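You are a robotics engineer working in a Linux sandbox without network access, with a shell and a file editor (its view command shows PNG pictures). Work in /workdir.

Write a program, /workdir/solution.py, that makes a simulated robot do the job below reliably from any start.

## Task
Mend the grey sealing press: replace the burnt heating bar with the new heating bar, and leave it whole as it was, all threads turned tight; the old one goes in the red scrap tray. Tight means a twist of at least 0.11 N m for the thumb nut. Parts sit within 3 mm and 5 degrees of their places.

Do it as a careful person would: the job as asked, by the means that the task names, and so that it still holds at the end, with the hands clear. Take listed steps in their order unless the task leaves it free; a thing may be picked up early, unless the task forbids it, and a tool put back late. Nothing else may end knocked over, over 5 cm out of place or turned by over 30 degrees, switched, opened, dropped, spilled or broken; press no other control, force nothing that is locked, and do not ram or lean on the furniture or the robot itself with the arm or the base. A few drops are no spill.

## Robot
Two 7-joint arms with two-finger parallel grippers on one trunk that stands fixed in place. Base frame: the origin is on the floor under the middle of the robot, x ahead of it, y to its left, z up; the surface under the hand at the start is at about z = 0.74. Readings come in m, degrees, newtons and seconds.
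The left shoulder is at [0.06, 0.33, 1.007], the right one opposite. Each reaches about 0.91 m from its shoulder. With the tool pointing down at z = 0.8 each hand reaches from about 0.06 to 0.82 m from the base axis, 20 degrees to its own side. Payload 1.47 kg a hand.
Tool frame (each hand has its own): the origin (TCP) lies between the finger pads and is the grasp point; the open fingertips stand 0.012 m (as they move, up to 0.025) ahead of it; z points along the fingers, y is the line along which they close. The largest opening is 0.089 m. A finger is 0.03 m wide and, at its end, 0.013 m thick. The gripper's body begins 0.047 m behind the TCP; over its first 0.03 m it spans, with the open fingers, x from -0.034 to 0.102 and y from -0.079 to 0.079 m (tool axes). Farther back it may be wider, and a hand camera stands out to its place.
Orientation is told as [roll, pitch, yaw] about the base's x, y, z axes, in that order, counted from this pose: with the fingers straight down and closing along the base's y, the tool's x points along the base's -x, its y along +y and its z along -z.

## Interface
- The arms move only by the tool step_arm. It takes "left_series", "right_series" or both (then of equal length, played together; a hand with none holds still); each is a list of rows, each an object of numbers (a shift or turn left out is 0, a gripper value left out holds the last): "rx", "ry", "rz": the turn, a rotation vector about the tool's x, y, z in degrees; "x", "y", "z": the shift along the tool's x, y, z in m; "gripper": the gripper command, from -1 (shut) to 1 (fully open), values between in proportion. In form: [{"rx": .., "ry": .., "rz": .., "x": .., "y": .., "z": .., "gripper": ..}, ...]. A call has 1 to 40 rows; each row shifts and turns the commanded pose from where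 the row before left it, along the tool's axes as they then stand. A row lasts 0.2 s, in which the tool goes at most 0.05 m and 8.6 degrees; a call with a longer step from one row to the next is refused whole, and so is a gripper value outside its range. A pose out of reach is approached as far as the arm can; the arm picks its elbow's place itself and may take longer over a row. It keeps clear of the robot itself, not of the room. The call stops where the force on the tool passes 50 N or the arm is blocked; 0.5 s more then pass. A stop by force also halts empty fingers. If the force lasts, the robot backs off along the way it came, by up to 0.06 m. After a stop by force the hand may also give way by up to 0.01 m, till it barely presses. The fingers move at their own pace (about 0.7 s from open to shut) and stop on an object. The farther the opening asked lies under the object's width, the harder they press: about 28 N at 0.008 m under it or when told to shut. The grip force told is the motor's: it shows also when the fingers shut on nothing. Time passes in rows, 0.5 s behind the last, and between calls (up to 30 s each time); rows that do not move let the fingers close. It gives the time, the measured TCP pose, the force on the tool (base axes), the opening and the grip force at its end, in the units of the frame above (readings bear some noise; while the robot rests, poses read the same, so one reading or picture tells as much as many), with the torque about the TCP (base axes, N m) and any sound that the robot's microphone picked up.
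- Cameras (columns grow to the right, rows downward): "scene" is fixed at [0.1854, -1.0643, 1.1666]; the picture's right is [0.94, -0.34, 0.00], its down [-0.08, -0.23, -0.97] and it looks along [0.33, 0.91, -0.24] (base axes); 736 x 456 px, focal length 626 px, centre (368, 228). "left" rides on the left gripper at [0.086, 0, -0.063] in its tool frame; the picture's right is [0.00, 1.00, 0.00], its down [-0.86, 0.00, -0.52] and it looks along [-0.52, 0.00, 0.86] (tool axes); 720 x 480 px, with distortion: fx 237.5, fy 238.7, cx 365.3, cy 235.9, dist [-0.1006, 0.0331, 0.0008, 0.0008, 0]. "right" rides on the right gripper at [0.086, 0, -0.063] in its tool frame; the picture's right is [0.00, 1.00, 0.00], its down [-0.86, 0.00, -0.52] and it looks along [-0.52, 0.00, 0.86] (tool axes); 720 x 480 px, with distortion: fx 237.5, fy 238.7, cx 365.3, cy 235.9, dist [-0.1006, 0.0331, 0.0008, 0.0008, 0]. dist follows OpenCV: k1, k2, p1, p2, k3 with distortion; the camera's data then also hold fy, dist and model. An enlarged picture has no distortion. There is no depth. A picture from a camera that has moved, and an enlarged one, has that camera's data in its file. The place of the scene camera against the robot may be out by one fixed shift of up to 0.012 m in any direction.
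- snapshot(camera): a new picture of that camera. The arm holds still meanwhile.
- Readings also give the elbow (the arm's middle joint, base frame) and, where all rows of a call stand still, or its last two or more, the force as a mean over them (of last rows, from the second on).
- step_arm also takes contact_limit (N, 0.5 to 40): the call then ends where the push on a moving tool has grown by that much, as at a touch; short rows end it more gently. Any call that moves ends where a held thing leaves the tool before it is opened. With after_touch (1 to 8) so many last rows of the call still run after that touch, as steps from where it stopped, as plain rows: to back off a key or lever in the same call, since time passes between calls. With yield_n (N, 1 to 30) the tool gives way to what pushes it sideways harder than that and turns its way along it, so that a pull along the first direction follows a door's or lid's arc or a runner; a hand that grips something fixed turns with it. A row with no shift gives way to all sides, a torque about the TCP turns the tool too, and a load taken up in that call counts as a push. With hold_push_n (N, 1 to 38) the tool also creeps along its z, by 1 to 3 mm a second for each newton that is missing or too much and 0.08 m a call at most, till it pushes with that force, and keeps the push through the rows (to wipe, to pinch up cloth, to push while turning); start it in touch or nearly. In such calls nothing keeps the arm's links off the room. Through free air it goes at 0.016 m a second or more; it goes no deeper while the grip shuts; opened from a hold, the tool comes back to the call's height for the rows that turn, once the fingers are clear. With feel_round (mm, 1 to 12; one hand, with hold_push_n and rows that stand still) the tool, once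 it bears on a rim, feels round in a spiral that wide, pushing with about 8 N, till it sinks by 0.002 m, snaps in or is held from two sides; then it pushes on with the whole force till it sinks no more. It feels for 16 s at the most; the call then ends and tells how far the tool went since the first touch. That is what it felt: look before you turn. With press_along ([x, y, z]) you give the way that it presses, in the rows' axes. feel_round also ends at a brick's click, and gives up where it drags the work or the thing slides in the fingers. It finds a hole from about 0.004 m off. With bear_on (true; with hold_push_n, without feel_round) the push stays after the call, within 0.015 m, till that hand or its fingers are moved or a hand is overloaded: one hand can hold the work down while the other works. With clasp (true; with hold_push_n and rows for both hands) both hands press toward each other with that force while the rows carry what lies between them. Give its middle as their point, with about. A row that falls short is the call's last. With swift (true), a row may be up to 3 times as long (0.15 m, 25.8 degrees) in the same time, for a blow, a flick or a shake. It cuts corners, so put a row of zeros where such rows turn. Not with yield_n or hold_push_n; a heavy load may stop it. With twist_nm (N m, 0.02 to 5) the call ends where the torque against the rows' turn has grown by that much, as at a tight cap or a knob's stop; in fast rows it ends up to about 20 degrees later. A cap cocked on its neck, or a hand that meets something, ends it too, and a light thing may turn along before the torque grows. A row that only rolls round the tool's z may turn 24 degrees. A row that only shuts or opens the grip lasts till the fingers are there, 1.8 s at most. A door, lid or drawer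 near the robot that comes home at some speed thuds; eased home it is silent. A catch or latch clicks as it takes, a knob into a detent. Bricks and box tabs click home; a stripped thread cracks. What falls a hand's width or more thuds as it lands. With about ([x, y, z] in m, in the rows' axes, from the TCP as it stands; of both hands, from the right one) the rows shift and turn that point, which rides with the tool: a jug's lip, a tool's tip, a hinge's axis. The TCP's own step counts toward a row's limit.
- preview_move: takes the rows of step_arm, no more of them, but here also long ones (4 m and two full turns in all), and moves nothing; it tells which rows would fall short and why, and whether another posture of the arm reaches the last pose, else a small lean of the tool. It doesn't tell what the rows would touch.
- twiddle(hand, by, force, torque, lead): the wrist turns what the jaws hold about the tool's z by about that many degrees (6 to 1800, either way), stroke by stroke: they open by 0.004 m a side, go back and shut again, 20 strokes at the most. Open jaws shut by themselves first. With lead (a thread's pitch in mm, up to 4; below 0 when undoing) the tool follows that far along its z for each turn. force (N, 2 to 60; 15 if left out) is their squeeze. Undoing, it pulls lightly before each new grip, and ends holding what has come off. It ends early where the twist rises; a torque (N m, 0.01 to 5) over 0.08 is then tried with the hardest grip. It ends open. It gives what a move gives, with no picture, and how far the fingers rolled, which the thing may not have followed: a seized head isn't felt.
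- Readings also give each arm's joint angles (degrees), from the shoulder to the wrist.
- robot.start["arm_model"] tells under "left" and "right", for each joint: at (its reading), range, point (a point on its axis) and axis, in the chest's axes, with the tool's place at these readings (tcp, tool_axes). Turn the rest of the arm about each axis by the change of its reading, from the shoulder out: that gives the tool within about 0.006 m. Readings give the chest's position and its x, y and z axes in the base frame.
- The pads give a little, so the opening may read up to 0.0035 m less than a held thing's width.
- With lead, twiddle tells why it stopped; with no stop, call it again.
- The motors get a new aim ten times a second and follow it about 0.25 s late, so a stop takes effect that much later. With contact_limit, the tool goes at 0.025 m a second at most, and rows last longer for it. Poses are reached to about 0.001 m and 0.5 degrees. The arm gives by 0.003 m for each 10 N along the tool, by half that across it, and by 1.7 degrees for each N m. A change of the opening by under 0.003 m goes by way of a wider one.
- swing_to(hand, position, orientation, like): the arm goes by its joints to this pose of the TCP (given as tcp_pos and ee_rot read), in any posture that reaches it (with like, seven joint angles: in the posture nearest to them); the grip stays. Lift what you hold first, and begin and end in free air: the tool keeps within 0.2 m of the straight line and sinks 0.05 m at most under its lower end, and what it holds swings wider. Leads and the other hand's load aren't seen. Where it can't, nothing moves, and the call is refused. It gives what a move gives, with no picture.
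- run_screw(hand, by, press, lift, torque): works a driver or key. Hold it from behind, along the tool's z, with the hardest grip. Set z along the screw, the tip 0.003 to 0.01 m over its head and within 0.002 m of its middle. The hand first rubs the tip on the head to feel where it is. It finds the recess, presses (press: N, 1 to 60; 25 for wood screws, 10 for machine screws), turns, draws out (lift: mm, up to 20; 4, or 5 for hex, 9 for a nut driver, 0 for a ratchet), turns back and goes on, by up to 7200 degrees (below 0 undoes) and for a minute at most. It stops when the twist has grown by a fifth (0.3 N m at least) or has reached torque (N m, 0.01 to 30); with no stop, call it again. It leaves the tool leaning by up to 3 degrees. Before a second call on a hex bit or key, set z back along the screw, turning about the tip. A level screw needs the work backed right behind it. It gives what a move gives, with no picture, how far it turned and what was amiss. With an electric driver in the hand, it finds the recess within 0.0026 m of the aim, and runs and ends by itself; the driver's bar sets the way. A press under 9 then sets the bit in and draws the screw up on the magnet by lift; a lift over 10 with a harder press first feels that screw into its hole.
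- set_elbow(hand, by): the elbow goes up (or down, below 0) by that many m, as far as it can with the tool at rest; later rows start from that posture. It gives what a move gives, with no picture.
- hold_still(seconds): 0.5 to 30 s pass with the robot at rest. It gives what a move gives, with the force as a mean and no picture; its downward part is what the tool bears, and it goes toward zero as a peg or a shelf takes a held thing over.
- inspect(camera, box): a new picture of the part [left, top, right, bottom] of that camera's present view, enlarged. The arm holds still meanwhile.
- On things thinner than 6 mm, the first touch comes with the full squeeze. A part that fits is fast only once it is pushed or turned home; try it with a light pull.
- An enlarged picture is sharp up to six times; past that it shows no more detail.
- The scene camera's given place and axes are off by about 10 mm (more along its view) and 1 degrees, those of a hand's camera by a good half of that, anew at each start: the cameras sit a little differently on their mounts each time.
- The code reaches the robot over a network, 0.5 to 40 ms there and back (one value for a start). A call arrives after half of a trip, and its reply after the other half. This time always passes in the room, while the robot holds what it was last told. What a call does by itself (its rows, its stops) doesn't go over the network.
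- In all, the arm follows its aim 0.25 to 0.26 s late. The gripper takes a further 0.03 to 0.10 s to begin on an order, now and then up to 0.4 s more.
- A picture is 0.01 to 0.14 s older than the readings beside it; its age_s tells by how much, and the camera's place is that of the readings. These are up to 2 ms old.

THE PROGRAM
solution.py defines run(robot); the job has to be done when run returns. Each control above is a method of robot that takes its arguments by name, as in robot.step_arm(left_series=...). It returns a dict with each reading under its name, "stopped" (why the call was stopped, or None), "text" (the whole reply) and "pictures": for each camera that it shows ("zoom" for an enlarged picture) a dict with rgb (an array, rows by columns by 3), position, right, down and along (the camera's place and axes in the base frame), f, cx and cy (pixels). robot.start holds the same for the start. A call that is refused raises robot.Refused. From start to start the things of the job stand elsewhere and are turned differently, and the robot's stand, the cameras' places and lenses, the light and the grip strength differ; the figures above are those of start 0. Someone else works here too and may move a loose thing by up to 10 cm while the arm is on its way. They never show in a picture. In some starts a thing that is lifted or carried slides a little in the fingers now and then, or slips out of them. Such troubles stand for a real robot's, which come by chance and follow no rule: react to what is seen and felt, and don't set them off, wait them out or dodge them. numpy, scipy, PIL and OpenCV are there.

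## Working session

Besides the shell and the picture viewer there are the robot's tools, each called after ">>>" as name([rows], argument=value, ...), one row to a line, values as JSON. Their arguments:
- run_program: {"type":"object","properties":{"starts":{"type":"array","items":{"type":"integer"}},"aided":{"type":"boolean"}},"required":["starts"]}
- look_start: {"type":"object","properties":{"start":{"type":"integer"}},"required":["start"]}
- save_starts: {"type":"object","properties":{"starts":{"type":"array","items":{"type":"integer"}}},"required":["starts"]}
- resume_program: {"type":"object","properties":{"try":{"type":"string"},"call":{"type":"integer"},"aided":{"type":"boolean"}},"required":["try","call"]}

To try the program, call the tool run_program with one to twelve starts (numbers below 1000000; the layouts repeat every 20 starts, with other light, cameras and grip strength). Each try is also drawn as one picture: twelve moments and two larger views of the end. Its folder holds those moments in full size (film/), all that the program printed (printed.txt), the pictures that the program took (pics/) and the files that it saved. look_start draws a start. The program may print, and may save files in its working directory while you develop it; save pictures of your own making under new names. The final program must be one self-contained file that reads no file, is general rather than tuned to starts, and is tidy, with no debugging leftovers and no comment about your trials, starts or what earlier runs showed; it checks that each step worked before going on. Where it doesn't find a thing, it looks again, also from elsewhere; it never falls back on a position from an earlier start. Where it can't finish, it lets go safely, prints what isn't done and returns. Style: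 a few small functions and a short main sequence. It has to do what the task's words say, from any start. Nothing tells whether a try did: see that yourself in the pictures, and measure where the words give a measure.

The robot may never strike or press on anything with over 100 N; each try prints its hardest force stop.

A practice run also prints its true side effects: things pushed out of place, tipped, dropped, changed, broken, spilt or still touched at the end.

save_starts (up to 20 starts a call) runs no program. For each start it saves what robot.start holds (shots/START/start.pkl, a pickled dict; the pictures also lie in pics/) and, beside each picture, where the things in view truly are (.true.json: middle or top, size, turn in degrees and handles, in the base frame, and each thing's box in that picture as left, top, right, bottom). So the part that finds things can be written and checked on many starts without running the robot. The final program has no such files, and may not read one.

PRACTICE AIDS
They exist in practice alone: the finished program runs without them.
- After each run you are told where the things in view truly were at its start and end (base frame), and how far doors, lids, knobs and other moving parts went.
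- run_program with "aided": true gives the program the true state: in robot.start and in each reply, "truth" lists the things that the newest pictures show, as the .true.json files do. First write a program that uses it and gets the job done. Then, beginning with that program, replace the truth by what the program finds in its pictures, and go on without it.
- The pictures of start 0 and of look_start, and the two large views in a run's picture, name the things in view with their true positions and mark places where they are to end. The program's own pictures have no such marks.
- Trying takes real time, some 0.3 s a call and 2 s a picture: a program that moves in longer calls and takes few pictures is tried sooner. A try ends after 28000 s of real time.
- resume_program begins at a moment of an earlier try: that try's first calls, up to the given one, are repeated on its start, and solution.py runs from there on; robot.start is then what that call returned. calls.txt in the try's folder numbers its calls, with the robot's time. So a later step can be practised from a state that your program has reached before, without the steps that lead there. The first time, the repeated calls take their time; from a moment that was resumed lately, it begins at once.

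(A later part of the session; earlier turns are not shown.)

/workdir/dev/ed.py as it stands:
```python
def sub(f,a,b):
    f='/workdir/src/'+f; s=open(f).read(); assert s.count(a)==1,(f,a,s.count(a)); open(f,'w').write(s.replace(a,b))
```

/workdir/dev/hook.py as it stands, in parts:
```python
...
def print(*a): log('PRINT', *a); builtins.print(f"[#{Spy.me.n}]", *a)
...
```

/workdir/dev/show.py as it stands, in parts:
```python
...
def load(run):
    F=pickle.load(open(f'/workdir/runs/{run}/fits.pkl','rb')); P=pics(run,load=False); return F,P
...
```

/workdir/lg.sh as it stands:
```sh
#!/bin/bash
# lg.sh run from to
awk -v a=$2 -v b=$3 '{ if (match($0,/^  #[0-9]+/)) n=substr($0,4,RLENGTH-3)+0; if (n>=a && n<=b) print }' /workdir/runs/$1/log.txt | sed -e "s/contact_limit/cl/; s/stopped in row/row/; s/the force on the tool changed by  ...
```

```bash
cd /workdir; for r in runs/028* runs/029* runs/031* runs/036* runs/024* ; do [ -f $r/log.txt ] && echo "$r: $(awk '/STEP screw_down/{c++} c==1 && /COVER flat/{match($0,/agree \[[^]]*\]/); s=substr($0,RSTART+6,RLENGTH-6); if (s!=p) printf "%s ", s; p=s}' $r/log.txt | cut -c1-150)"; done; cd dev; python - <<'E'
import pickle
f=pickle.load(open('../runs/036_start290/fits.pkl','rb'))
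print([v[0] for v in f[157]['views']])
E
```

```text
runs/028_start202: [1.0, 1.0] 
runs/028_start205: [1.0, 1.0] 
runs/028_start206: 
runs/028_start209: [1.0, 1.0] 
runs/028_start210: [1.0, 0.69] 
runs/028_start211: [1.0, 1.0] 
runs/028_start213: [1.0, 1.0] 
runs/028_start215: [1.0, 1.0] 
runs/028_start216: [1.0, 1.0] 
runs/028_start217: [1.0, 1.0] 
runs/028_start218: [1.0, 1.0] 
runs/028_start219: [1.0, 1.0] 
runs/029_start220: [1.0, 1.0] 
runs/029_start221: 
runs/029_start222: [1.0, 1.0] 
runs/029_start223: [1.0, 1.0] 
runs/029_start224: [1.0, 1.0] 
runs/029_start226: 
runs/029_start227: 
runs/029_start228: [1.0, 1.0] 
runs/029_start229: 
runs/029_start232: [1.0, 1.0] 
runs/031_start226: [1.0, 1.0] 
runs/031_start228: [1.0, 1.0] 
runs/031_start229: [1.0, 1.0] 
runs/031_start240: [1.0, 1.0] 
runs/031_start241: [1.0, 1.0] 
runs/031_start247: [1.0, 1.0] 
runs/036_start281: [1.0, 1.0] 
runs/036_start283: 
runs/036_start284: 
runs/036_start288: [1.0, 1.0] 
runs/036_start290: [1.0, 0.72] [1.0, 0.71] [0.82, 0.34] [1.0, 0.74] [0.81, 0.35] [1.0, 0.73] [0.82, 0.33] [1.0, 0.74] [0.92, 0.03] [0.78, 0.35] [1.0, 0.73] [0.82, 0.34] 
runs/036_start296: [1.0, 1.0] 
runs/036_start297: 
runs/036_start299: [1.0, 1.0] 
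runs/024_start120: 
runs/024_start121: [1.0, 1.0] 
runs/024_start122: 
runs/024_start123: [1.0, 0.78] 
runs/024_start124: [1.0, 1.0] 
runs/024_start125: [1.0, 1.0] 
runs/024_start127: [1.0, 1.0] 
runs/024_start128: [1.0, 1.0] 
runs/024_start129: 
runs/024_start130: 
[143, 144, 145, 146]
```

```bash
cd /workdir; cat dev/lv.py dev/sp.py dev/p1.py | head -120; ls dev
```

```text
from ds import *
_cache={}
def views_of(run,ids):
    if run not in _cache:
        P=pics(run,load=False); F=pickle.load(open(f'/workdir/runs/{run}/fits.pkl','rb')); cal={}
        for f in F:
            if f['name']!='FINGERS':
                for i,cam,tint,hid in f['views']: cal[P[i]['side']]=(np.linalg.inv(handpose(P[i]))@cam,tint)
        for f in F:
            if f['name']=='FINGERS':
                i,cam,tint,hid=f['views'][0]; cal[P[i]['side']]=(np.linalg.inv(f['frame'])@MOUNT,tint)
        _cache[run]=P,cal
    P,cal=_cache[run]; out=[]
    for i in ids:
        p=dict(P[i]); p['rgb']=np.array(Image.open(p['file']).convert('RGB')); mount,tint=cal[p['side']]
        h=Hand.__new__(Hand); h.pose=handpose(p); h.mount,h.tint,h.width=mount,tint,p['w']; h.picture=lambda box:p
        v=h.view(None); v.p=p; out.append(v)
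    return out
def truth(v,name): return [t for t in v.p['truth'] or [] if t['name']==name and 'centre' in t]
def fmt(f): return f"{(f[:3, 3] * 1000).round(1)} {Rotation.from_matrix(f[:3, :3]).as_euler('xyz', degrees=True).round(1)}"
# sp.py cols scale run:idx,idx ...   -> m.png
from ds import *
ims=[]
for a in sys.argv[3:]:
    run,ids=a.split(':'); P=pics(run,load=False)
    for i in ids.split(','): ims.append(np.array(Image.open(P[int(i)]['file']).convert('RGB')))
sheet(ims,int(sys.argv[1]),float(sys.argv[2]))
from lv import *
import time
def mock(run):
    c=pickle.load(open(f'/workdir/runs/{run}/chart.pkl','rb'))
    class R: 
        start={'pictures':{'left':{},'right':{}}, **{f'{s}_{n}':[0,0,0] for s in('left','right') for n in ("tcp_pos", "ee_rot", "contact_force", "gripper_width", "joint angles")}}
    b=Bench(R); b.grey,b.wood,b.bay,b.ground=c['grey'],c['wood'],c['bay'],c['ground']
    for p,f in zip((b.press,b.tray,*b.parts),c['frames']): p.frame=f
    return b
if __name__=='__main__':
    b=mock('031_start228'); b.tray.frame=pose(0.446,-0.009,TABLE,-106); b.new_bar.frame=b.press.frame; b.old_bar.frame=b.tray.frame
    a=b.arm; a.frame=pose(0.5514,-0.0088,0.7498,99.1)@leaning(pitch=-2.3); a.lie=ARM.lies[1]
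    for k in range(3):
        t=time.time(); h,o,s,e=plan_stroke(b,a,widened(b.relief(a),CELL)); print(h.side,o,fmt(s),fmt(e),time.time()-t); a.tried+=(s,a.frame)
ba.py
ba2.py
ba3.py
ba4.py
ba5.py
c1.pkl
c1.py
c2.pkl
c2.py
c3.pkl
c3.py
c3e.pkl
c4.pkl
c4.py
c5.py
c6.py
cal.pkl
cal6.pkl
col.py
col2.py
d1.py
ds.py
e1.py
e10.py
e11.py
e12.py
e2.py
e3.py
e34.py
e35.py
e36.py
e37.py
e38.py
e4.py
e5.py
e6.py
e7.py
e8.py
e9.py
ed.py
eyes.pkl
fing.pkl
fingfit.pkl
fl.py
fl2.py
fl3.py
fl4.py
flip.py
hook.py
inhand.py
k1.py
lies.py
lv.py
n1.py
o1.py
p1.py
p2.py
p3.py
pe.py
r1.py
r2.py
r3.py
r4.py
rays.pkl
refit.py
show.py
sp.py
st1.py
st2.py
t1.py
t10.py
t11.py
t2.py
t5.py
t6.py
t7.py
t8.py
tray.py
vlib.py
wid.py
x1.py
x10.py
x2.py
x3.py
x4.py
x5.py
x6.py
x7.py
x8.py
x9.py
xlib.py
xres.py
```

```bash
cd /workdir/dev; python sp.py 2 0.8 036_start290:143,144,145,146; cat ds.py | head -40
```

```text
import sys, pickle, glob, numpy as np, cv2
from PIL import Image
sys.path.insert(0,'/workdir/dev')
from vlib import sheet
for f in sorted(glob.glob('/workdir/src/[a-e]_*.py')): exec(compile(open(f).read(),f,'exec'))
np.set_printoptions(precision=4, suppress=True, linewidth=200)
def pics(run,tag=None,side=None,load=True):
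    P=pickle.load(open(f'/workdir/runs/{run}/pics.pkl','rb'))
    files=sorted(glob.glob(f'/workdir/runs/{run}/pics/*_zoom.png'),key=lambda f:int(f.split('/')[-1].split('_')[0]))
    for p,f in zip(P,files): p['file']=f
    P=[p for p in P if (tag is None or p['tag'].startswith(tag)) and (side is None or p['side']==side)]
    if load:
        for p in P: p['rgb']=np.array(Image.open(p['file']).convert('RGB'))
    return P
def handpose(p):
    axes=Rotation.from_matrix(np.column_stack([p[n] for n in ('right','down','along')])).as_matrix()@MOUNT[:3,:3].T
    return rigid(p['p'],axes)
```

View /workdir/m.png

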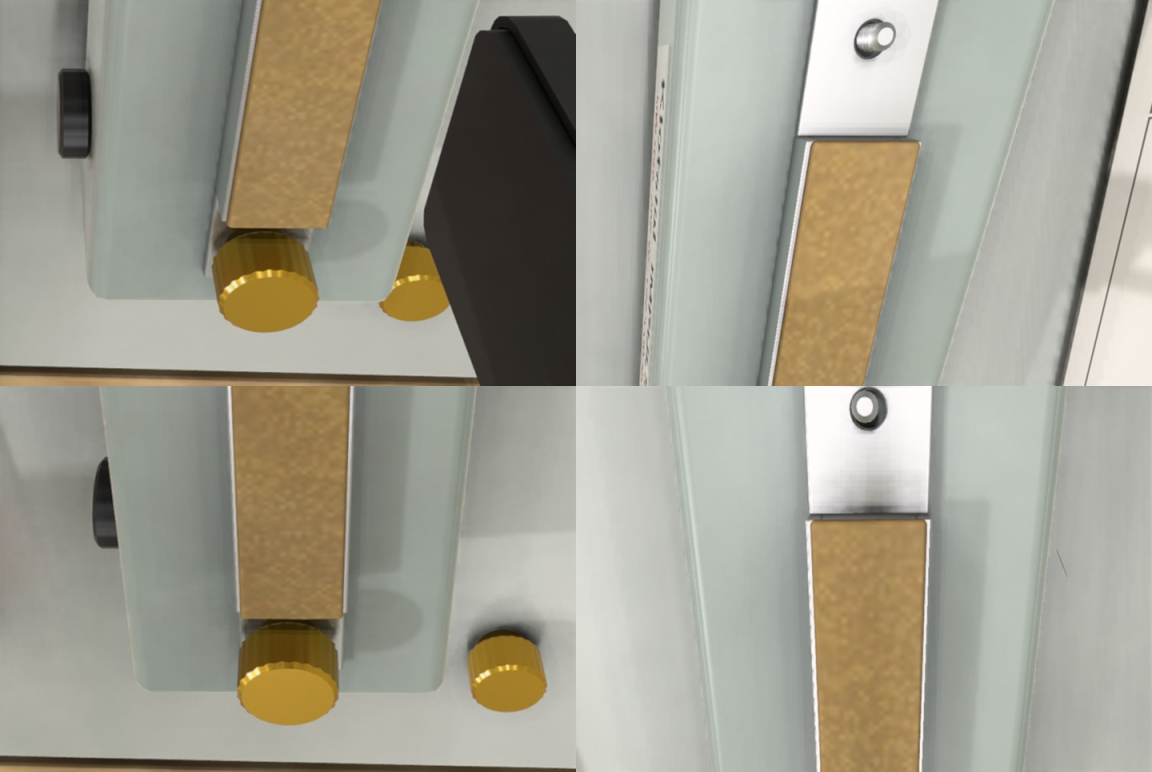

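```bash
cd /workdir; ./lg.sh 036_start297 300 440 250 | grep -v SWING | cut -c1-250 | grep -v "^FIT.*flat" | head -110
```

```text
 #300 t=447.5 l 7 p=[0.6189 0.0595 0.8315] r=[0. -0.1 9.3] F=[-0.3 -0.1 0.2] Tz=-0.03 w=0.0308 q=[0.8 42.1 33.3] 
 #301 t=448.4 l 1 g p=[0.6177 0.0602 0.8312] r=[0. 0. 9.8] F=[-1.1 1.1 -0.4] Tz=-0.01 w=0.0223 q=[0.8 42. 33.2] 
 #302 t=450.7 l 9 p=[0.6175 0.0603 0.8315] r=[0. -0.1 139.5] F=[0.2 1.1 0.] Tz=0.02 w=0.0223 q=[18.5 37.3 9.4] 
 #303 t=451.6 l 1 g p=[0.6174 0.0602 0.8315] r=[0. -0.1 139.5] F=[-0.2 0.6 -0.2] Tz=0.03 w=0.0305 q=[18.5 37.3 9.4] 
 #304 t=453.7 l 7 p=[0.6175 0.0585 0.8313] r=[0.1 -0.2 9.5] F=[0.6 0.1 -0.9] Tz=0.0 w=0.0305 q=[0.9 42. 33.3] 
 #305 t=454.6 l 1 g p=[0.6175 0.0602 0.831] r=[0.3 -0.2 9.6] F=[-0.5 2.8 0.3] Tz=0.03 w=0.0228 q=[0.9 41.9 33.1] 
 #306 t=457.0 l 9 p=[0.6176 0.0602 0.8313] r=[-0.2 -0.1 139.6] F=[1.1 1.1 -0.1] Tz=0.03 w=0.0228 q=[18.6 37.3 9.3] 
 #307 t=458.5 l 5 p=[0.6171 0.0603 0.8317] r=[-0.2 -0.1 139.5] F=[2.9 -0.4 -6.6] Tz=0.05 w=0.0228 q=[18.6 37.2 9.3] 
 #308 t=459.2 l 1 p=[0.6171 0.0603 0.8317] r=[-0.2 -0.1 139.5] F=[0.8 1.7 -0.2] Tz=0.05 w=0.0228 q=[18.6 37.2 9.3] 
 #309 t=460.1 l 1 g p=[0.6169 0.0596 0.8308] r=[-0.2 -0.1 139.5] F=[-0.5 -0.4 -1.1] Tz=-0.03 w=0.0306 q=[18.7 37.3 9.3] 
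 #310 t=462.1 l 7 p=[0.6165 0.0599 0.8313] r=[-0.3 0. 9.2] F=[0.2 -0.7 0.8] Tz=-0.01 w=0.0306 q=[0.3 41.8 33.6] 
 #311 t=463.0 l 1 g p=[0.6166 0.0604 0.831] r=[-0.2 0. 9.8] F=[-0.1 0.3 -0.6] Tz=-0.02 w=0.023 q=[0.4 41.7 33.5] 
 #312 t=465.3 l 9 p=[0.6176 0.0597 0.8312] r=[0.1 0. 139.5] F=[0.5 -0.4 0.8] Tz=-0.01 w=0.023 q=[18.5 37.3 9.5] 
 #313 t=466.8 l 5 p=[0.617 0.0604 0.835] r=[0.1 0. 139.3] F=[-0.1 0.2 -0.2] Tz=-0.01 w=0.023 q=[18.3 36.9 9.6] 
 #314 t=468.7 l 7 {'cl': 14} p=[0.6173 0.0602 0.856] r=[0.1 0. 139.3] F=[0.5 -0.4 0.1] Tz=0.02 w=0.023 q=[18.3 35.4 9.8] 
STEP put #314 t=468.7 ['left', '[518. 200. 740.] [0. 0. 40.]']
 #315 t=472.1 l 14 p=[0.5175 0.2024 0.7872] r=[0.1 0.1 139.3] F=[-0.3 -0.6 -1.2] Tz=0.04 w=0.023 q=[7.8 17.9 7.7] 
 #316 t=472.8 l 1 {'cl': 6} p=[0.5177 0.2026 0.7916] r=[0.1 0.1 139.3] F=[-0.3 -0.4 -0.1] Tz=0.04 w=0.023 q=[7.8 17.3 7.7] 
 #317 t=475.8 l 17 {'cl': 4} p=[0.5171 0.2025 0.7713] r=[0.1 0. 139.3] F=[-0.5 -0.2 0.7] Tz=-0.01 w=0.023 q=[8. 20. 7.4] STOP row 12 (left hand): force
 #318 t=476.7 l 1 g p=[0.5171 0.2026 0.7713] r=[0.1 0. 139.3] F=[0.5 -0.8 -0.2] Tz=-0.01 w=0.0349 q=[8. 20. 7.4] 
 #319 t=478.8 l 8 p=[0.517 0.2021 0.9003] r=[0.1 0.1 139.4] F=[-0.1 -0.5 0.] Tz=-0.01 w=0.0349 q=[7. 5.4 8.8] 
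 #320 t=479.9 l 1 g p=[0.517 0.2021 0.9001] r=[0.1 0. 139.3] F=[-0.1 0.1 -0.6] Tz=-0.02 w=0.089 q=[7. 5.4 8.8] 
 #321 t=482.5 l 10 p=[0.4683 0.2654 0.8993] r=[0. -0.1 80.3] F=[0. -0.5 -0.5] Tz=0.04 w=0.089 q=[4.7 -5.6 4.3] 
 #324 t=484.4 l 2 p=[0.5274 0.2561 0.8993] r=[0.2 -0.1 80.3] F=[0. 0.1 0.3] Tz=0.0 w=0.089 q=[4.7 5.3 4.4] 
FIT 46 NUT loose [516.8 203.1 739.7] [-0.3 -0.6 140.] moved [2.9 -1.6 -0.3] agree [0.86] [([0.517, 0.203, 0.748], -35.0, 0), ([0.581, -0.25, 0.748], -76.0, 0)]
FIT 47 NUT loose [516.8 203.1 739.7] [-0.3 -0.6 140.] moved [2.9 -1.6 -0.3] agree [0.86] [([0.517, 0.203, 0.748], -35.0, 0), ([0.581, -0.25, 0.748], -76.0, 0)]
FIT 48 NUT loose [516.8 203.1 739.7] [-0.3 -0.6 140.] moved [2.9 -1.6 -0.3] agree [0.86] [([0.517, 0.203, 0.748], -35.0, 0), ([0.581, -0.25, 0.748], -76.0, 0)]
STEP move #326 t=485.5 ['cloth cover [624.4 -56. 792.] [0. 0. 92.8]']
 #327 t=487.9 l 8 p=[0.3609 0.4501 1.0583] r=[-0.1 -0.2 60.2] F=[-0.1 -0.6 -0.6] Tz=-0.04 w=0.089 q=[-4.4 -31.6 -13.1] 
 #328 t=491.0 r 13 p=[0.5612 -0.0302 0.9003] r=[-0.1 -0.2 -87.5] F=[0.2 0.6 -0.1] Tz=0.01 w=0.0886 q=[0.6 30.4 37.6] 
 #332 t=493.1 r 2 p=[0.6225 -0.0258 0.9001] r=[0. 0. -87.3] F=[-0.5 0.6 0.2] Tz=0.02 w=0.0886 q=[5.5 41.6 34.2] 
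FIT 50 COVER loose [623.6 -56. 791.8] [-0.4 0.2 93.2] moved [0. 0.7 -0.2] agree [1.0, 1.0] [([0.624, -0.056, 0.798], -87.0, 0)]
FIT 51 COVER loose [623.6 -56. 791.8] [-0.5 0.2 93.2] moved [0. 0.7 -0.2] agree [1.0, 1.0] [([0.624, -0.056, 0.798], -87.0, 0)]
FIT 52 COVER loose [623.6 -56. 791.8] [-0.5 0.2 93.2] moved [0. 0.7 -0.2] agree [1.0, 1.0] [([0.624, -0.056, 0.798], -87.0, 0)]
STEP pick #335 t=494.1 ['right', 'cloth cover [623.5 -56.1 792.] [-0. 0. 93.2]', '[623.5 -56.1 819.5] [0. -0. -86.8]']
 #336 t=495.9 r 1 p=[0.6235 -0.0548 0.9011] r=[0.2 0.2 -86.8] F=[-0.2 -0.6 0.1] Tz=0.01 w=0.0886 q=[1.5 38.6 34.6] 
 #337 t=497.8 r 1 g p=[0.6231 -0.0558 0.9009] r=[0.1 0.2 -86.8] F=[0.8 -0.2 -0.9] Tz=0.05 w=0.0387 q=[1.3 38.4 34.6] 
 #338 t=500.5 r 6 {'cl': 10} p=[0.6238 -0.0569 0.843] r=[0.1 0.2 -86.8] F=[-0.1 -0.8 -0.8] Tz=-0.01 w=0.0387 q=[0.4 42.6 34.6] 
 #339 t=501.2 r 1 p=[0.6238 -0.0569 0.8434] r=[0.2 0.2 -86.8] F=[-0.5 -0.7 -0.3] Tz=-0.01 w=0.0387 q=[0.4 42.6 34.6] 
 #340 t=501.9 r 1 p=[0.6239 -0.057 0.8446] r=[-0.2 -0.2 -86.8] F=[0.7 -0.2 0.8] Tz=0.0 w=0.0387 q=[0.8 42.8 34.5] 
 #341 t=503.9 r 7 {'cl': 6} p=[0.6243 -0.0565 0.8196] r=[-0.2 -0.2 -86.8] F=[0.4 0.3 0.1] Tz=-0.02 w=0.0387 q=[1.3 44.7 33.5] 
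 #342 t=505.0 r 1 g p=[0.6242 -0.0566 0.8194] r=[-0.2 -0.2 -86.8] F=[-0.5 1. 0.2] Tz=-0.01 w=0.0252 q=[1.2 44.7 33.5] 
 #343 t=506.9 r 7 {'cl': 14} p=[0.6236 -0.056 0.8398] r=[-0.2 -0.2 -86.8] F=[-0.3 0.1 -1.3] Tz=-0.03 w=0.0252 q=[1.1 43.1 34.1] 
STEP put #343 t=506.9 ['right', '[472. 160. 740.] [0. 0. 125.]']
 #344 t=511.6 r 21 p=[0.4732 0.1595 0.7983] r=[0.1 0.2 -55.2] F=[1.3 -0.1 -1.5] Tz=-0.02 w=0.0252 q=[22.6 51.3 39.1] 
 #345 t=512.5 r 1 {'cl': 6} p=[0.4728 0.1589 0.7878] r=[0. 0.2 -55.2] F=[-0.1 -0.1 -1.1] Tz=-0.01 w=0.0252 q=[22.8 52.2 38.6] 
 #346 t=515.8 r 17 {'cl': 4} p=[0.4729 0.1599 0.7678] r=[0.1 -0.1 -55.2] F=[-0.2 0.3 0.] Tz=0.0 w=0.0248 q=[23.7 54. 37.3] STOP row 13 (right hand): force
 #347 t=516.7 r 1 g p=[0.473 0.1599 0.7677] r=[0. 0.4 -55.2] F=[-0.3 -0.9 -0.5] Tz=0.0 w=0.0365 q=[23.4 54.1 37.6] 
 #348 t=518.8 r 8 p=[0.4736 0.1597 0.9014] r=[0. 0.4 -55.1] F=[-0.1 -0.4 -0.3] Tz=0.0 w=0.0365 q=[22.5 44.2 41.8] 
 #349 t=519.9 r 1 g p=[0.4738 0.1597 0.9014] r=[0. 0.3 -55.1] F=[-0.6 -0.6 -0.2] Tz=-0.01 w=0.0886 q=[22.6 44.3 41.8] 
 #350 t=523.9 r 17 p=[0.3639 -0.4517 1.0613] r=[0. 0.3 -59.7] F=[0.2 0.5 0.3] Tz=-0.02 w=0.0886 q=[-28.8 -29.5 5.2] 
 #351 t=526.8 l 12 p=[0.4404 0.1023 0.8984] r=[0. -0.3 125.1] F=[0. 0. -0.8] Tz=0.01 w=0.089 q=[2.7 0.2 28.2] 
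 #355 t=528.8 l 2 p=[0.4891 0.1368 0.9006] r=[0.1 -0.3 125.] F=[-0.5 -0.2 -0.1] Tz=0.0 w=0.089 q=[-0.2 5.3 24.9] 
FIT 54 COVER loose [471.4 161.2 739.4] [0. -0.2 125.1] moved [1.3 -0.2 -0.6] agree [1.0, 1.0] [([0.472, 0.161, 0.746], -55.0, 0)]
FIT 55 COVER loose [471.4 161.2 739.4] [-0. -0.2 125.1] moved [1.3 -0.2 -0.6] agree [1.0, 1.0] [([0.472, 0.161, 0.746], -55.0, 0)]
FIT 56 COVER loose [471.4 161.2 739.4] [0. -0.2 125.1] moved [1.3 -0.2 -0.6] agree [1.0, 1.0] [([0.472, 0.161, 0.746], -55.0, 0)]
STEP move #358 t=529.8 ['burnt heating bar [624.4 -56. 792.] [0. 0. 92.8]']
 #359 t=533.0 l 12 p=[0.3583 0.4503 1.0593] r=[-0.2 -0.1 60.] F=[-0.1 0.6 -0.3] Tz=0.04 w=0.089 q=[-8.4 -31.6 -10.2] 
 #360 t=536.1 r 13 p=[0.5635 -0.0338 0.8978] r=[-0.5 -0.3 -87.] F=[-0.2 -0.2 0.4] Tz=0.0 w=0.0886 q=[-0.5 31.3 38.7] 
 #364 t=538.1 r 2 p=[0.6246 -0.0296 0.8993] r=[-0.6 0. -87.] F=[0.8 0. 0.4] Tz=-0.03 w=0.0886 q=[4.7 42.4 35.1] 
FIT 58 OLD_BAR loose [623.5 -55.4 792.1] [-0.1 -0.1 93.2] moved [0.7 0.8 0.1] agree [1.0, 1.0] [([0.624, -0.056, 0.796], -87.0, 0)]
FIT 59 OLD_BAR loose [623.5 -55.4 792.1] [-0.1 -0.1 93.2] moved [0.7 0.8 0.1] agree [1.0, 1.0] [([0.624, -0.056, 0.796], -87.0, 0)]
FIT 60 OLD_BAR loose [623.5 -55.4 792.1] [-0.1 -0.1 93.2] moved [0.7 0.8 0.1] agree [1.0, 1.0] [([0.624, -0.056, 0.796], -87.0, 0)]
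 #368 t=541.2 r 5 p=[0.439 -0.0687 0.8987] r=[0.1 0.3 -89.6] F=[0.2 -0.7 0.2] Tz=-0.02 w=0.0886 q=[-10.3 3.9 45.4] 
 #372 t=543.1 r 2 p=[0.4972 -0.0681 0.9015] r=[-0.2 0. -89.4] F=[0. 1.2 0.6] Tz=-0.03 w=0.0886 q=[-8.4 15.3 42.1] 
FIT 62 TRAY loose [495.9 -97.5 740.1] [0. 0.1 90.5] moved [0.2 0.1 0.1] agree [1.0, 1.0] [([0.496, -0.097, 0.751], 91.0, 0)]
FIT 63 TRAY loose [495.9 -97.5 740.1] [0. 0.1 90.5] moved [0.2 0.1 0.1] agree [1.0, 1.0] [([0.496, -0.097, 0.751], 91.0, 0)]
FIT 64 TRAY loose [495.9 -97.5 740.1] [0. 0.1 90.5] moved [0.2 0.1 0.1] agree [1.0, 1.0] [([0.496, -0.097, 0.751], 91.0, 0)]
 #376 t=545.6 r 2 p=[0.5621 -0.0312 0.8995] r=[0. -0.3 -86.8] F=[-0.4 0.5 0.7] Tz=0.03 w=0.0886 q=[0.1 30.7 38.2] 
 #380 t=547.6 r 2 p=[0.62 -0.0294 0.8993] r=[0. -0.1 -86.8] F=[0.1 1.2 0.3] Tz=-0.01 w=0.0886 q=[4.5 41. 34.9] 
FIT 66 OLD_BAR loose [623.4 -55.5 791.8] [-0.2 -0. 93.2] moved [-0.1 0.1 -0.2] agree [1.0, 1.0] [([0.624, -0.056, 0.796], -87.0, 0)]
FIT 67 OLD_BAR loose [623.4 -55.5 791.8] [-0.2 -0. 93.2] moved [-0.1 0.1 -0.2] agree [1.0, 1.0] [([0.624, -0.056, 0.796], -87.0, 0)]
FIT 68 OLD_BAR loose [623.4 -55.5 791.8] [-0.2 -0. 93.2] moved [-0.1 0.1 -0.2] agree [1.0, 1.0] [([0.624, -0.056, 0.796], -87.0, 0)]
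STEP pick #383 t=548.6 ['right', 'burnt heating bar [623.4 -55.4 792.] [-0. -0. 93.2]', '[623.4 -55.4 819.] [0. 0. -86.8]']
 #384 t=549.9 r 1 p=[0.6235 -0.056 0.8999] r=[0.2 0.1 -86.8] F=[-0.2 -0.2 0.3] Tz=-0.02 w=0.0886 q=[1. 38.7 35.1] 
 #385 t=551.2 r 1 g p=[0.6234 -0.0558 0.8999] r=[0.1 0.1 -86.8] F=[-1.3 0.2 0.6] Tz=0.0 w=0.0277 q=[1. 38.7 35.1] 
 #386 t=554.0 r 6 {'cl': 10} p=[0.6233 -0.0554 0.8426] r=[0.1 0.1 -86.8] F=[-0.3 0.2 0.1] Tz=-0.01 w=0.0277 q=[0.3 42.8 35.1] 
 #387 t=554.7 r 1 p=[0.6233 -0.0555 0.8427] r=[0.1 0.1 -86.8] F=[-0.6 -0.5 -1.2] Tz=0.0 w=0.0277 q=[0.2 42.8 35.1] 
 #388 t=555.4 r 1 p=[0.623 -0.0555 0.8436] r=[0.2 0.1 -86.8] F=[-0.2 0.4 -1.1] Tz=0.01 w=0.0277 q=[0.2 42.7 35.1] 
 #389 t=557.3 r 7 {'cl': 6} p=[0.6227 -0.0557 0.8193] r=[0.1 0.1 -86.8] F=[-0.4 0.5 -0.2] Tz=-0.03 w=0.0277 q=[0.7 44.5 34.1] 
 #390 t=558.4 r 1 g p=[0.6233 -0.0563 0.8191] r=[0.2 0.1 -86.8] F=[1.5 -2.5 0.1] Tz=0.01 w=0.0139 q=[0.6 44.5 34.1] 
 #391 t=560.4 r 7 {'cl': 14} p=[0.6217 -0.0562 0.84] r=[0.1 0.1 -86.7] F=[0.1 0.1 -0.5] Tz=-0.01 w=0.0139 q=[0.3 42.6 34.9] 
STEP put #391 t=560.4 ['right', '[496. -97.6 744.] [-0. 0. 90.5]']
PRINT INJECTED DROP after row 1
 #393 t=562.7 r 1 g p=[0.6216 -0.0555 0.8569] r=[0. 0.1 -86.7] F=[-0.7 0.5 -0.6] Tz=0.03 w=0.0 q=[0.3 41.6 35.3] 
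PRINT the burnt heating bar slipped out of the right hand; trying again
 #394 t=563.4 l 1 g p=[0.3586 0.4503 1.0591] r=[-0.1 -0.2 60.1] F=[-0.7 0.8 0.1] Tz=0.03 w=0.089 q=[-8.4 -31.5 -10.2] 
 #395 t=564.6 r 1 g p=[0.6216 -0.0554 0.8569] r=[0. 0.1 -86.7] F=[-0.7 -0.5 0.1] Tz=0.01 w=0.0247 q=[0.3 41.6 35.3] 
 #396 t=565.9 r 4 p=[0.6214 -0.0556 0.9006] r=[0. 0.1 -86.7] F=[-0.1 0. 0.5] Tz=0.0 w=0.0247 q=[0.2 38.8 36.3] 
 #397 t=567.0 r 1 g p=[0.6219 -0.056 0.9004] r=[0. 0.1 -86.7] F=[-0.7 0.2 0.] Tz=0.01 w=0.0889 q=[0.2 38.8 36.3] 
STEP move #397 t=567.0 ['burnt heating bar [621.5 -54.5 829.8] [0. -0.1 93.3]']
 #398 t=567.9 r 2 p=[0.5618 -0.0335 0.9005] r=[0.1 0. -86.7] F=[-0.6 -0.2 0.] Tz=-0.03 w=0.0889 q=[-1. 30.3 39.] 
 #402 t=569.9 r 2 p=[0.6207 -0.028 0.8996] r=[-0.1 0.1 -86.7] F=[-0.2 -0.2 -0.1] Tz=0.0 w=0.0889 q=[4.3 41.4 35.4] 
FIT 70 OLD_BAR loose [621.1 -52.7 832.5] [0.1 0.6 91.6] moved [1.8 0.3 2.7] agree [0.25, 0.08] [([0.613, -0.056, 0.799], -87.0, 90)]
FIT 71 OLD_BAR loose [617.5 -47.6 835.5] [0.1 0.8 93.7] moved [7.1 3.7 5.7] agree [0.16, 0.2] [([0.613, -0.056, 0.799], -87.0, 90)]
FIT 72 OLD_BAR loose [615. -48.5 832.7] [0.1 2.6 94.2] moved [6.4 6.1 2.9] agree [0.19, 0.16] [([0.613, -0.056, 0.799], -87.0, 90)]
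 #406 t=574.9 r 16 p=[0.521 -0.1987 1.0814] r=[0.1 0.1 -0.1] F=[-0.9 0.1 -0.2] Tz=-0.01 w=0.0889 q=[-28.2 0.2 44.1] 
 #408 t=578.5 l 10 p=[0.5211 0.2002 1.0779] r=[0.1 -0.1 -0.1] F=[0.8 0. -0.3] Tz=0.0 w=0.089 q=[13.8 -0.1 2.] 
SEARCH burnt heating bar [68, 69] 0.19 None [608 -56 792] 92 | 0.07 None [574 -100 744] 159 | 0.05 None [576 -100 740] 159
 #412 t=583.4 l 10 p=[0.3584 0.4507 1.0583] r=[0.1 0. 60.2] F=[0.6 0.5 -0.2] Tz=0.0 w=0.089 q=[-7.9 -31.4 -10.7] 
 #413 t=586.7 r 14 p=[0.5473 -0.035 0.8992] r=[-0.1 -0.3 -87.] F=[0.4 1.1 0.2] Tz=0.0 w=0.0889 q=[-3.3 28.7 41.6] 
 #417 t=588.7 r 2 p=[0.6068 -0.031 0.8989] r=[-0.1 -0.3 -87.] F=[0.1 0. 0.3] Tz=0.03 w=0.0889 q=[1.9 39.2 37.8] 
FIT 73 OLD_BAR loose [609.5 -57.7 788.3] [-0.1 2.1 90.8] moved [-1.8 -1.4 -3.7] agree [0.08, 0.34] [([0.613, -0.056, 0.799], -87.0, 90)]
FIT 74 OLD_BAR loose [613. -57.4 788.5] [0. 2.2 93.2] moved [-1.6 -4.9 -3.5] agree [0.27, 0.33] [([0.613, -0.056, 0.799], -87.0, 90)]
FIT 75 OLD_BAR loose [612.8 -59. 792.8] [-0.1 4.1 93.] moved [-3.3 -4.6 0.8] agree [0.45, 0.31] [([0.613, -0.056, 0.799], -87.0, 90)]
SEARCH burnt heating bar [68, 69] 0.07 None [586 -114 792] 72 | 0.07 None [574 -100 744] 159 | 0.05 None [576 -100 740] 159
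SEARCH burnt heating bar [68, 69] 0.57 90 [708 -24 804] 69 | 0.50 90 [682 -106 770] 89 | 0.48 90 [692 8 792] 18
STEP peer #420 t=589.7 ['right', 'burnt heating bar [621.5 -54.5 829.8] [0. -0.1 93.3]', '[708. -24. 804.] [0. 0. 69.]']
 #421 t=593.5 r 4 p=[0.6208 0.0017 0.93] r=[-0.1 -0.2 -110.9] F=[0. 0.6 0.9] Tz=-0.04 w=0.0889 q=[11. 43.3 32.5] 
 #424 t=595.5 r 2 p=[0.6776 -0.0209 0.9291] r=[-0.1 -0.1 -111.2] F=[-0.7 -0.4 -0.2] Tz=0.02 w=0.0889 q=[15.1 55.7 29.1] 
```

```bash
cd /workdir; ./lg.sh 036_start297 420 560 250 | grep -v SWING | cut -c1-230 | grep -v "^FIT" | head -130
```

```text
 #421 t=593.5 r 4 p=[0.6208 0.0017 0.93] r=[-0.1 -0.2 -110.9] F=[0. 0.6 0.9] Tz=-0.04 w=0.0889 q=[11. 43.3 32.5] 
 #424 t=595.5 r 2 p=[0.6776 -0.0209 0.9291] r=[-0.1 -0.1 -111.2] F=[-0.7 -0.4 -0.2] Tz=0.02 w=0.0889 q=[15.1 55.7 29.1] 
 #427 t=597.6 r 2 p=[0.6948 -0.0588 0.9288] r=[-0.1 -0.1 -111.2] F=[0.1 0.3 -0.6] Tz=0.0 w=0.0889 q=[11.7 55.5 28.7] 
HOME OLD_BAR/90 0.48 [739.5 -32.9 806.8] [0. -13.9 82.7] [74, 75, 76]
HOME OLD_BAR/90 0.34 [733.6 4.5 783.3] [0. 21. -98.9] [74, 75, 76]
PEER [739.5 -32.9 806.8] [0. -13.9 82.7] 90 [([0.613, -0.056, 0.799], -87.0, 90)]
 #430 t=600.3 r 3 p=[0.6241 -0.0267 0.9006] r=[0.3 0. -97.3] F=[0.3 -0.2 0.3] Tz=0.01 w=0.0889 q=[4.2 42.2 36.3] 
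 #434 t=602.5 r 2 p=[0.6834 -0.0338 0.9002] r=[0. 0. -97.3] F=[0.4 -0.2 -0.2] Tz=-0.04 w=0.0889 q=[10.8 55.5 32.6] 
 #438 t=605.9 r 7 p=[0.4347 -0.0701 0.9004] r=[0.1 0.1 -89.4] F=[0.3 0.8 -0.3] Tz=-0.01 w=0.0889 q=[-13.3 2.9 48.4] 
 #442 t=607.9 r 2 p=[0.4946 -0.0685 0.899] r=[-0.1 0.1 -89.4] F=[0.8 0.1 -1.] Tz=-0.01 w=0.0889 q=[-13.7 16.2 47.9] 
STEP peer #445 t=608.9 ['right', 'burnt heating bar lie 90 [739.5 -32.9 806.8] [0. -13.9 82.7]', '[739.5 -32.9 806.8] [0. -13.9 82.7]']
 #446 t=612.1 r 11 p=[0.359 -0.4494 1.0609] r=[0. 0.3 -60.2] F=[0.2 -0.7 0.1] Tz=0.03 w=0.0889 q=[-30.4 -30.8 6.5] 
 #447 t=616.1 r 17 p=[0.6237 -0.0271 0.9289] r=[0. 0.2 -97.3] F=[-0.1 0.1 0.5] Tz=-0.01 w=0.0889 q=[1.9 42.5 41.2] 
 #450 t=618.0 r 2 p=[0.6842 -0.0365 0.9298] r=[0. 0.2 -97.3] F=[-0.2 0. -0.3] Tz=0.04 w=0.0889 q=[10.6 56.4 36.5] 
 #453 t=619.9 r 1 p=[0.6963 -0.0643 0.9297] r=[0.1 0.1 -97.4] F=[-0.6 -0.7 -0.2] Tz=-0.01 w=0.0889 q=[8.1 56. 36.2] 
HOME OLD_BAR/90 0.56 [738.6 -34.1 808.4] [0. -18. 84.9] [85, 86, 87]
HOME OLD_BAR/90 0.56 [738.6 -34.1 808.4] [0. 18. -95.1] [85, 86, 87]
PEER [738.6 -34.1 808.4] [0. 18. -95.1] 90 [([0.613, -0.056, 0.799], -87.0, 90)]
 #456 t=622.4 r 3 p=[0.6252 -0.0306 0.9002] r=[0.4 -0.2 -95.2] F=[0. -0.4 0.] Tz=0.02 w=0.0889 q=[0.3 44. 42.3] 
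 #460 t=624.5 r 2 p=[0.6848 -0.0343 0.8984] r=[-0.2 0.1 -95.1] F=[0.7 0.1 0.3] Tz=0.0 w=0.0889 q=[9. 57.6 37.9] 
STEP pick #463 t=625.5 ['right', 'burnt heating bar lie 90 [738.6 -34.1 808.4] [0. 18. -95.1]', '[736.2 -61.3 827.9] [0. 18. -95.1]']
 #464 t=627.0 r 3 p=[0.7266 -0.0658 0.9004] r=[-0.1 17.7 -94.9] F=[0.1 0.4 0.1] Tz=0.02 w=0.0889 q=[-4.6 58.6 45.3] 
 #465 t=628.2 r 1 g p=[0.7262 -0.0654 0.8996] r=[-0.1 17.7 -94.9] F=[-0.5 0.2 0.3] Tz=-0.04 w=0.0274 q=[-4.7 58.6 45.3] 
 #466 t=630.9 r 5 {'cl': 10} p=[0.7347 -0.0599 0.8631] r=[0.6 17.8 -94.8] F=[-3. -0.1 0.4] Tz=-0.02 w=0.0274 q=[-3.1 62.2 43.6] STOP row 5 (right hand): force
PRINT the right hand fell short: row 5 (right hand): force
 #467 t=631.6 l 1 g p=[0.3588 0.4505 1.0585] r=[0.2 -0.1 60.1] F=[-1.1 0.3 0.1] Tz=0.01 w=0.089 q=[-7.8 -31.3 -10.6] 
 #468 t=632.5 r 1 g p=[0.7321 -0.0604 0.8626] r=[0.3 18. -94.8] F=[-4.5 -0.4 2.5] Tz=-0.03 w=0.0391 q=[-3.8 61.7 43.8] 
 #469 t=633.6 r 3 p=[0.7258 -0.0644 0.8982] r=[0.2 17.9 -95.] F=[-0.9 0.1 -0.1] Tz=0.0 w=0.0394 q=[-4.8 58. 44.6] 
 #470 t=634.7 r 1 g p=[0.7258 -0.065 0.8986] r=[0.2 17.9 -95.] F=[-0.1 0. 1.1] Tz=0.01 w=0.0884 q=[-4.9 57.9 44.6] 
STEP move #470 t=634.7 ['burnt heating bar lie 90 [738.6 -34.1 808.4] [0. 18. -95.1]']
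STEP peer #470 t=634.7 ['right', 'burnt heating bar lie 90 [738.6 -34.1 808.4] [0. 18. -95.1]', '[738.6 -34.1 808.4] [0. 18. -95.1]']
 #471 t=636.6 r 3 p=[0.6246 -0.0337 0.9296] r=[-0.7 0. -95.2] F=[0.2 0.3 -0.4] Tz=-0.01 w=0.0884 q=[1.6 42.5 40.9] 
 #474 t=639.4 r 2 p=[0.6844 -0.0369 0.932] r=[-0.5 0.2 -95.1] F=[0.2 0.1 0.3] Tz=0.0 w=0.0884 q=[11.4 57.2 36.1] 
 #477 t=641.1 r 1 p=[0.6956 -0.0597 0.9302] r=[-0.5 0.2 -95.] F=[-0.4 0.1 0.1] Tz=-0.06 w=0.0884 q=[9.7 57.6 35.7] 
HOME OLD_BAR/90 0.56 [744.3 -32.2 809.4] [0. 18.3 -96.3] [92, 93, 94]
HOME OLD_BAR/90 0.56 [744.9 -33.4 806.1] [0. -16.8 83.6] [92, 93, 94]
PEER [744.9 -33.4 806.1] [0. -16.8 83.6] 90 [([0.613, -0.056, 0.799], -87.0, 90)]
 #480 t=643.7 r 3 p=[0.6265 -0.0309 0.8996] r=[0. -0.1 -96.6] F=[-0.4 -1.5 -0.4] Tz=0.0 w=0.0884 q=[1.2 44.1 41.] 
 #484 t=646.0 r 2 p=[0.6849 -0.0376 0.9002] r=[-0.2 0. -96.5] F=[0.5 0.1 -0.8] Tz=-0.03 w=0.0884 q=[9. 56.8 36.8] 
 #488 t=649.5 r 7 p=[0.4346 -0.0698 0.9039] r=[0. 0.1 -89.4] F=[-0.1 0.7 0.6] Tz=-0.02 w=0.0884 q=[-24.3 3.4 59.6] 
 #492 t=652.2 r 2 p=[0.4967 -0.0673 0.8998] r=[0. 0.2 -89.4] F=[-0.8 0.4 0.1] Tz=0.01 w=0.0884 q=[-18.5 18.6 53.6] 
STEP peer #495 t=653.2 ['right', 'burnt heating bar lie 90 [744.9 -33.4 806.1] [0. -16.8 83.6]', '[744.9 -33.4 806.1] [0. -16.8 83.6]']
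 #496 t=657.1 r 11 p=[0.3595 -0.4505 1.057] r=[0.1 -0.2 -60.] F=[-0.8 1. 0.3] Tz=0.01 w=0.0884 q=[-36.1 -31.5 10.9] 
 #497 t=661.8 r 17 p=[0.6238 -0.0298 0.9312] r=[-0.1 -0.1 -96.1] F=[-0.9 0.2 0.] Tz=0.01 w=0.0884 q=[-0.9 44.2 46.5] 
 #500 t=663.8 r 2 p=[0.6821 -0.0383 0.9297] r=[-0.2 0. -96.1] F=[1.7 0.3 -0.3] Tz=-0.01 w=0.0884 q=[8.7 57. 41.3] 
 #503 t=665.7 r 1 p=[0.695 -0.0641 0.9278] r=[-0.1 -0.1 -96.6] F=[0.9 0. 0.5] Tz=0.01 w=0.0884 q=[6.8 57.3 40.7] 
HOME OLD_BAR/90 0.58 [744.9 -30.1 807.2] [-0. -11.7 81.] [103, 104, 105]
HOME OLD_BAR/90 0.58 [745. -30.2 807.3] [0. 11.7 -99.] [103, 104, 105]
PEER [745. -30.2 807.3] [0. 11.7 -99.] 90 [([0.613, -0.056, 0.799], -87.0, 90)]
 #506 t=669.0 r 3 p=[0.6245 -0.0257 0.8969] r=[0.3 0. -99.2] F=[0. 0.4 -0.5] Tz=0.02 w=0.0884 q=[-1.4 46.3 46.5] 
 #510 t=671.8 r 2 p=[0.6838 -0.035 0.9003] r=[0. 0.1 -99.2] F=[0. -0.4 0.3] Tz=-0.01 w=0.0884 q=[7.2 57.9 41.9] 
STEP pick #513 t=672.9 ['right', 'burnt heating bar lie 90 [745. -30.2 807.3] [0. 11.7 -99.]', '[741. -54.9 829.7] [0. 11.7 -99.]']
 #514 t=674.4 r 2 p=[0.7185 -0.0637 0.9001] r=[0.1 11.6 -99.1] F=[-0.5 -0.9 -1.2] Tz=0.01 w=0.0884 q=[-2.7 58.3 46.4] 
 #515 t=675.7 r 1 g p=[0.7188 -0.0634 0.8999] r=[0. 11.7 -99.] F=[0.2 0.4 0.5] Tz=0.01 w=0.0276 q=[-2.7 58.5 46.4] 
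 #516 t=678.3 r 6 {'cl': 10} p=[0.7379 -0.0566 0.8653] r=[0.6 11.8 -99.2] F=[-3.5 -1. 1.7] Tz=-0.06 w=0.0272 q=[2. 65.2 43.8] STOP row 6 (right hand): force
PRINT the right hand fell short: row 6 (right hand): force
 #517 t=679.0 l 1 g p=[0.3586 0.4505 1.0586] r=[0.2 -0.1 60.1] F=[-1.1 -0.4 0.2] Tz=0.02 w=0.089 q=[-7.7 -31.3 -10.7] 
 #518 t=679.9 r 1 g p=[0.7361 -0.0558 0.8662] r=[0.3 11.7 -98.9] F=[-6.3 -1.2 3.3] Tz=-0.05 w=0.039 q=[2. 65.1 43.9] 
 #519 t=681.8 r 3 p=[0.7199 -0.0628 0.8984] r=[0.1 11.6 -98.9] F=[-0.2 -0.1 0.3] Tz=-0.02 w=0.0396 q=[-2. 58.6 45.3] 
 #520 t=682.9 r 1 g p=[0.7201 -0.0631 0.8984] r=[0.1 11.6 -98.9] F=[-0.2 -0.3 0.6] Tz=0.03 w=0.0886 q=[-2. 58.6 45.3] 
STEP move #520 t=682.9 ['burnt heating bar lie 90 [745. -30.2 807.3] [0. 11.7 -99.]']
STEP peer #520 t=682.9 ['right', 'burnt heating bar lie 90 [745. -30.2 807.3] [0. 11.7 -99.]', '[745. -30.2 807.3] [0. 11.7 -99.]']
 #521 t=687.3 r 19 p=[0.3628 -0.4515 1.0635] r=[-0.7 0.5 -59.7] F=[0.4 0.5 0.] Tz=0.0 w=0.0886 q=[-40.9 -30.3 14.6] 
 #522 t=691.4 r 17 p=[0.6244 -0.0268 0.9317] r=[-0.3 -0.1 -98.5] F=[-0.3 0.7 0.] Tz=0.01 w=0.0886 q=[-1.5 45.9 49.1] 
 #525 t=693.4 r 2 p=[0.6839 -0.0355 0.9317] r=[-0.3 0.1 -98.6] F=[0.2 0.7 0.] Tz=0.02 w=0.0886 q=[9.3 58.8 43.5] 
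 #528 t=695.3 r 1 p=[0.6971 -0.0635 0.9303] r=[-0.3 0. -99.] F=[0.6 0.5 0.5] Tz=0.0 w=0.0886 q=[7.2 59. 42.8] 
HOME OLD_BAR/90 0.53 [745.3 -30.1 805.1] [0. 10.8 -99.6] [110, 111, 112]
HOME OLD_BAR/90 0.53 [745.3 -30.1 805.1] [0. -10.8 80.4] [110, 111, 112]
PEER [745.3 -30.1 805.1] [0. 10.8 -99.6] 90 [([0.613, -0.056, 0.799], -87.0, 90)]
 #531 t=697.8 r 3 p=[0.6253 -0.0265 0.8987] r=[-0.2 -0.3 -99.7] F=[0.2 -0.3 0.3] Tz=0.0 w=0.0886 q=[-2.5 48. 49.4] 
 #535 t=699.8 r 2 p=[0.6837 -0.0338 0.8979] r=[-0.4 -0.1 -99.4] F=[0.8 -0.9 -0.3] Tz=0.0 w=0.0886 q=[6.9 59.5 44.5] 
 #539 t=703.7 r 7 p=[0.4362 -0.071 0.9005] r=[0. 0. -89.4] F=[-0.1 0.2 -0.6] Tz=-0.03 w=0.0886 q=[-44.4 13.5 81.7] 
 #543 t=706.5 r 2 p=[0.4933 -0.07 0.8986] r=[-0.1 0. -89.4] F=[-0.2 -0.7 -0.4] Tz=-0.02 w=0.0886 q=[-28.9 24.2 66.1] 
STEP peer #546 t=707.5 ['right', 'burnt heating bar lie 90 [745.3 -30.1 805.1] [0. 10.8 -99.6]', '[745.3 -30.1 805.1] [0. 10.8 -99.6]']
 #547 t=710.6 r 11 p=[0.3587 -0.4506 1.0599] r=[0.1 0.2 -60.1] F=[-0.2 0.2 -0.3] Tz=-0.03 w=0.0886 q=[-119.6 62.5 133.2] 
 #549 t=718.2 r 17 p=[0.6233 -0.0275 0.9291] r=[0. -0.3 -99.6] F=[0.6 1. 1.3] Tz=-0.04 w=0.0886 q=[7. 40.1 32.8] 
 #552 t=720.3 r 2 p=[0.6824 -0.0369 0.9297] r=[0. -0.3 -99.6] F=[0.2 -0.7 -0.9] Tz=0.0 w=0.0886 q=[13.2 54.5 29.1] 
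 #555 t=722.2 r 1 p=[0.6971 -0.0663 0.9288] r=[0.1 -0.3 -99.6] F=[0.7 -0.3 0.1] Tz=0.0 w=0.0886 q=[10.9 54.9 28.7] 
HOME OLD_BAR/90 0.57 [743.7 -30.8 809.3] [0. 16.4 -96.] [121, 122, 123]
HOME OLD_BAR/90 0.57 [743.7 -30.8 809.3] [0. -16.4 84.] [121, 122, 123]
PEER [743.7 -30.8 809.3] [0. 16.4 -96.] 90 [([0.613, -0.056, 0.799], -87.0, 90)]
 #558 t=724.8 r 3 p=[0.6246 -0.0292 0.8983] r=[-0.1 -0.1 -96.] F=[0. -1. 0.8] Tz=-0.01 w=0.0886 q=[4.9 42. 34.7] 
```

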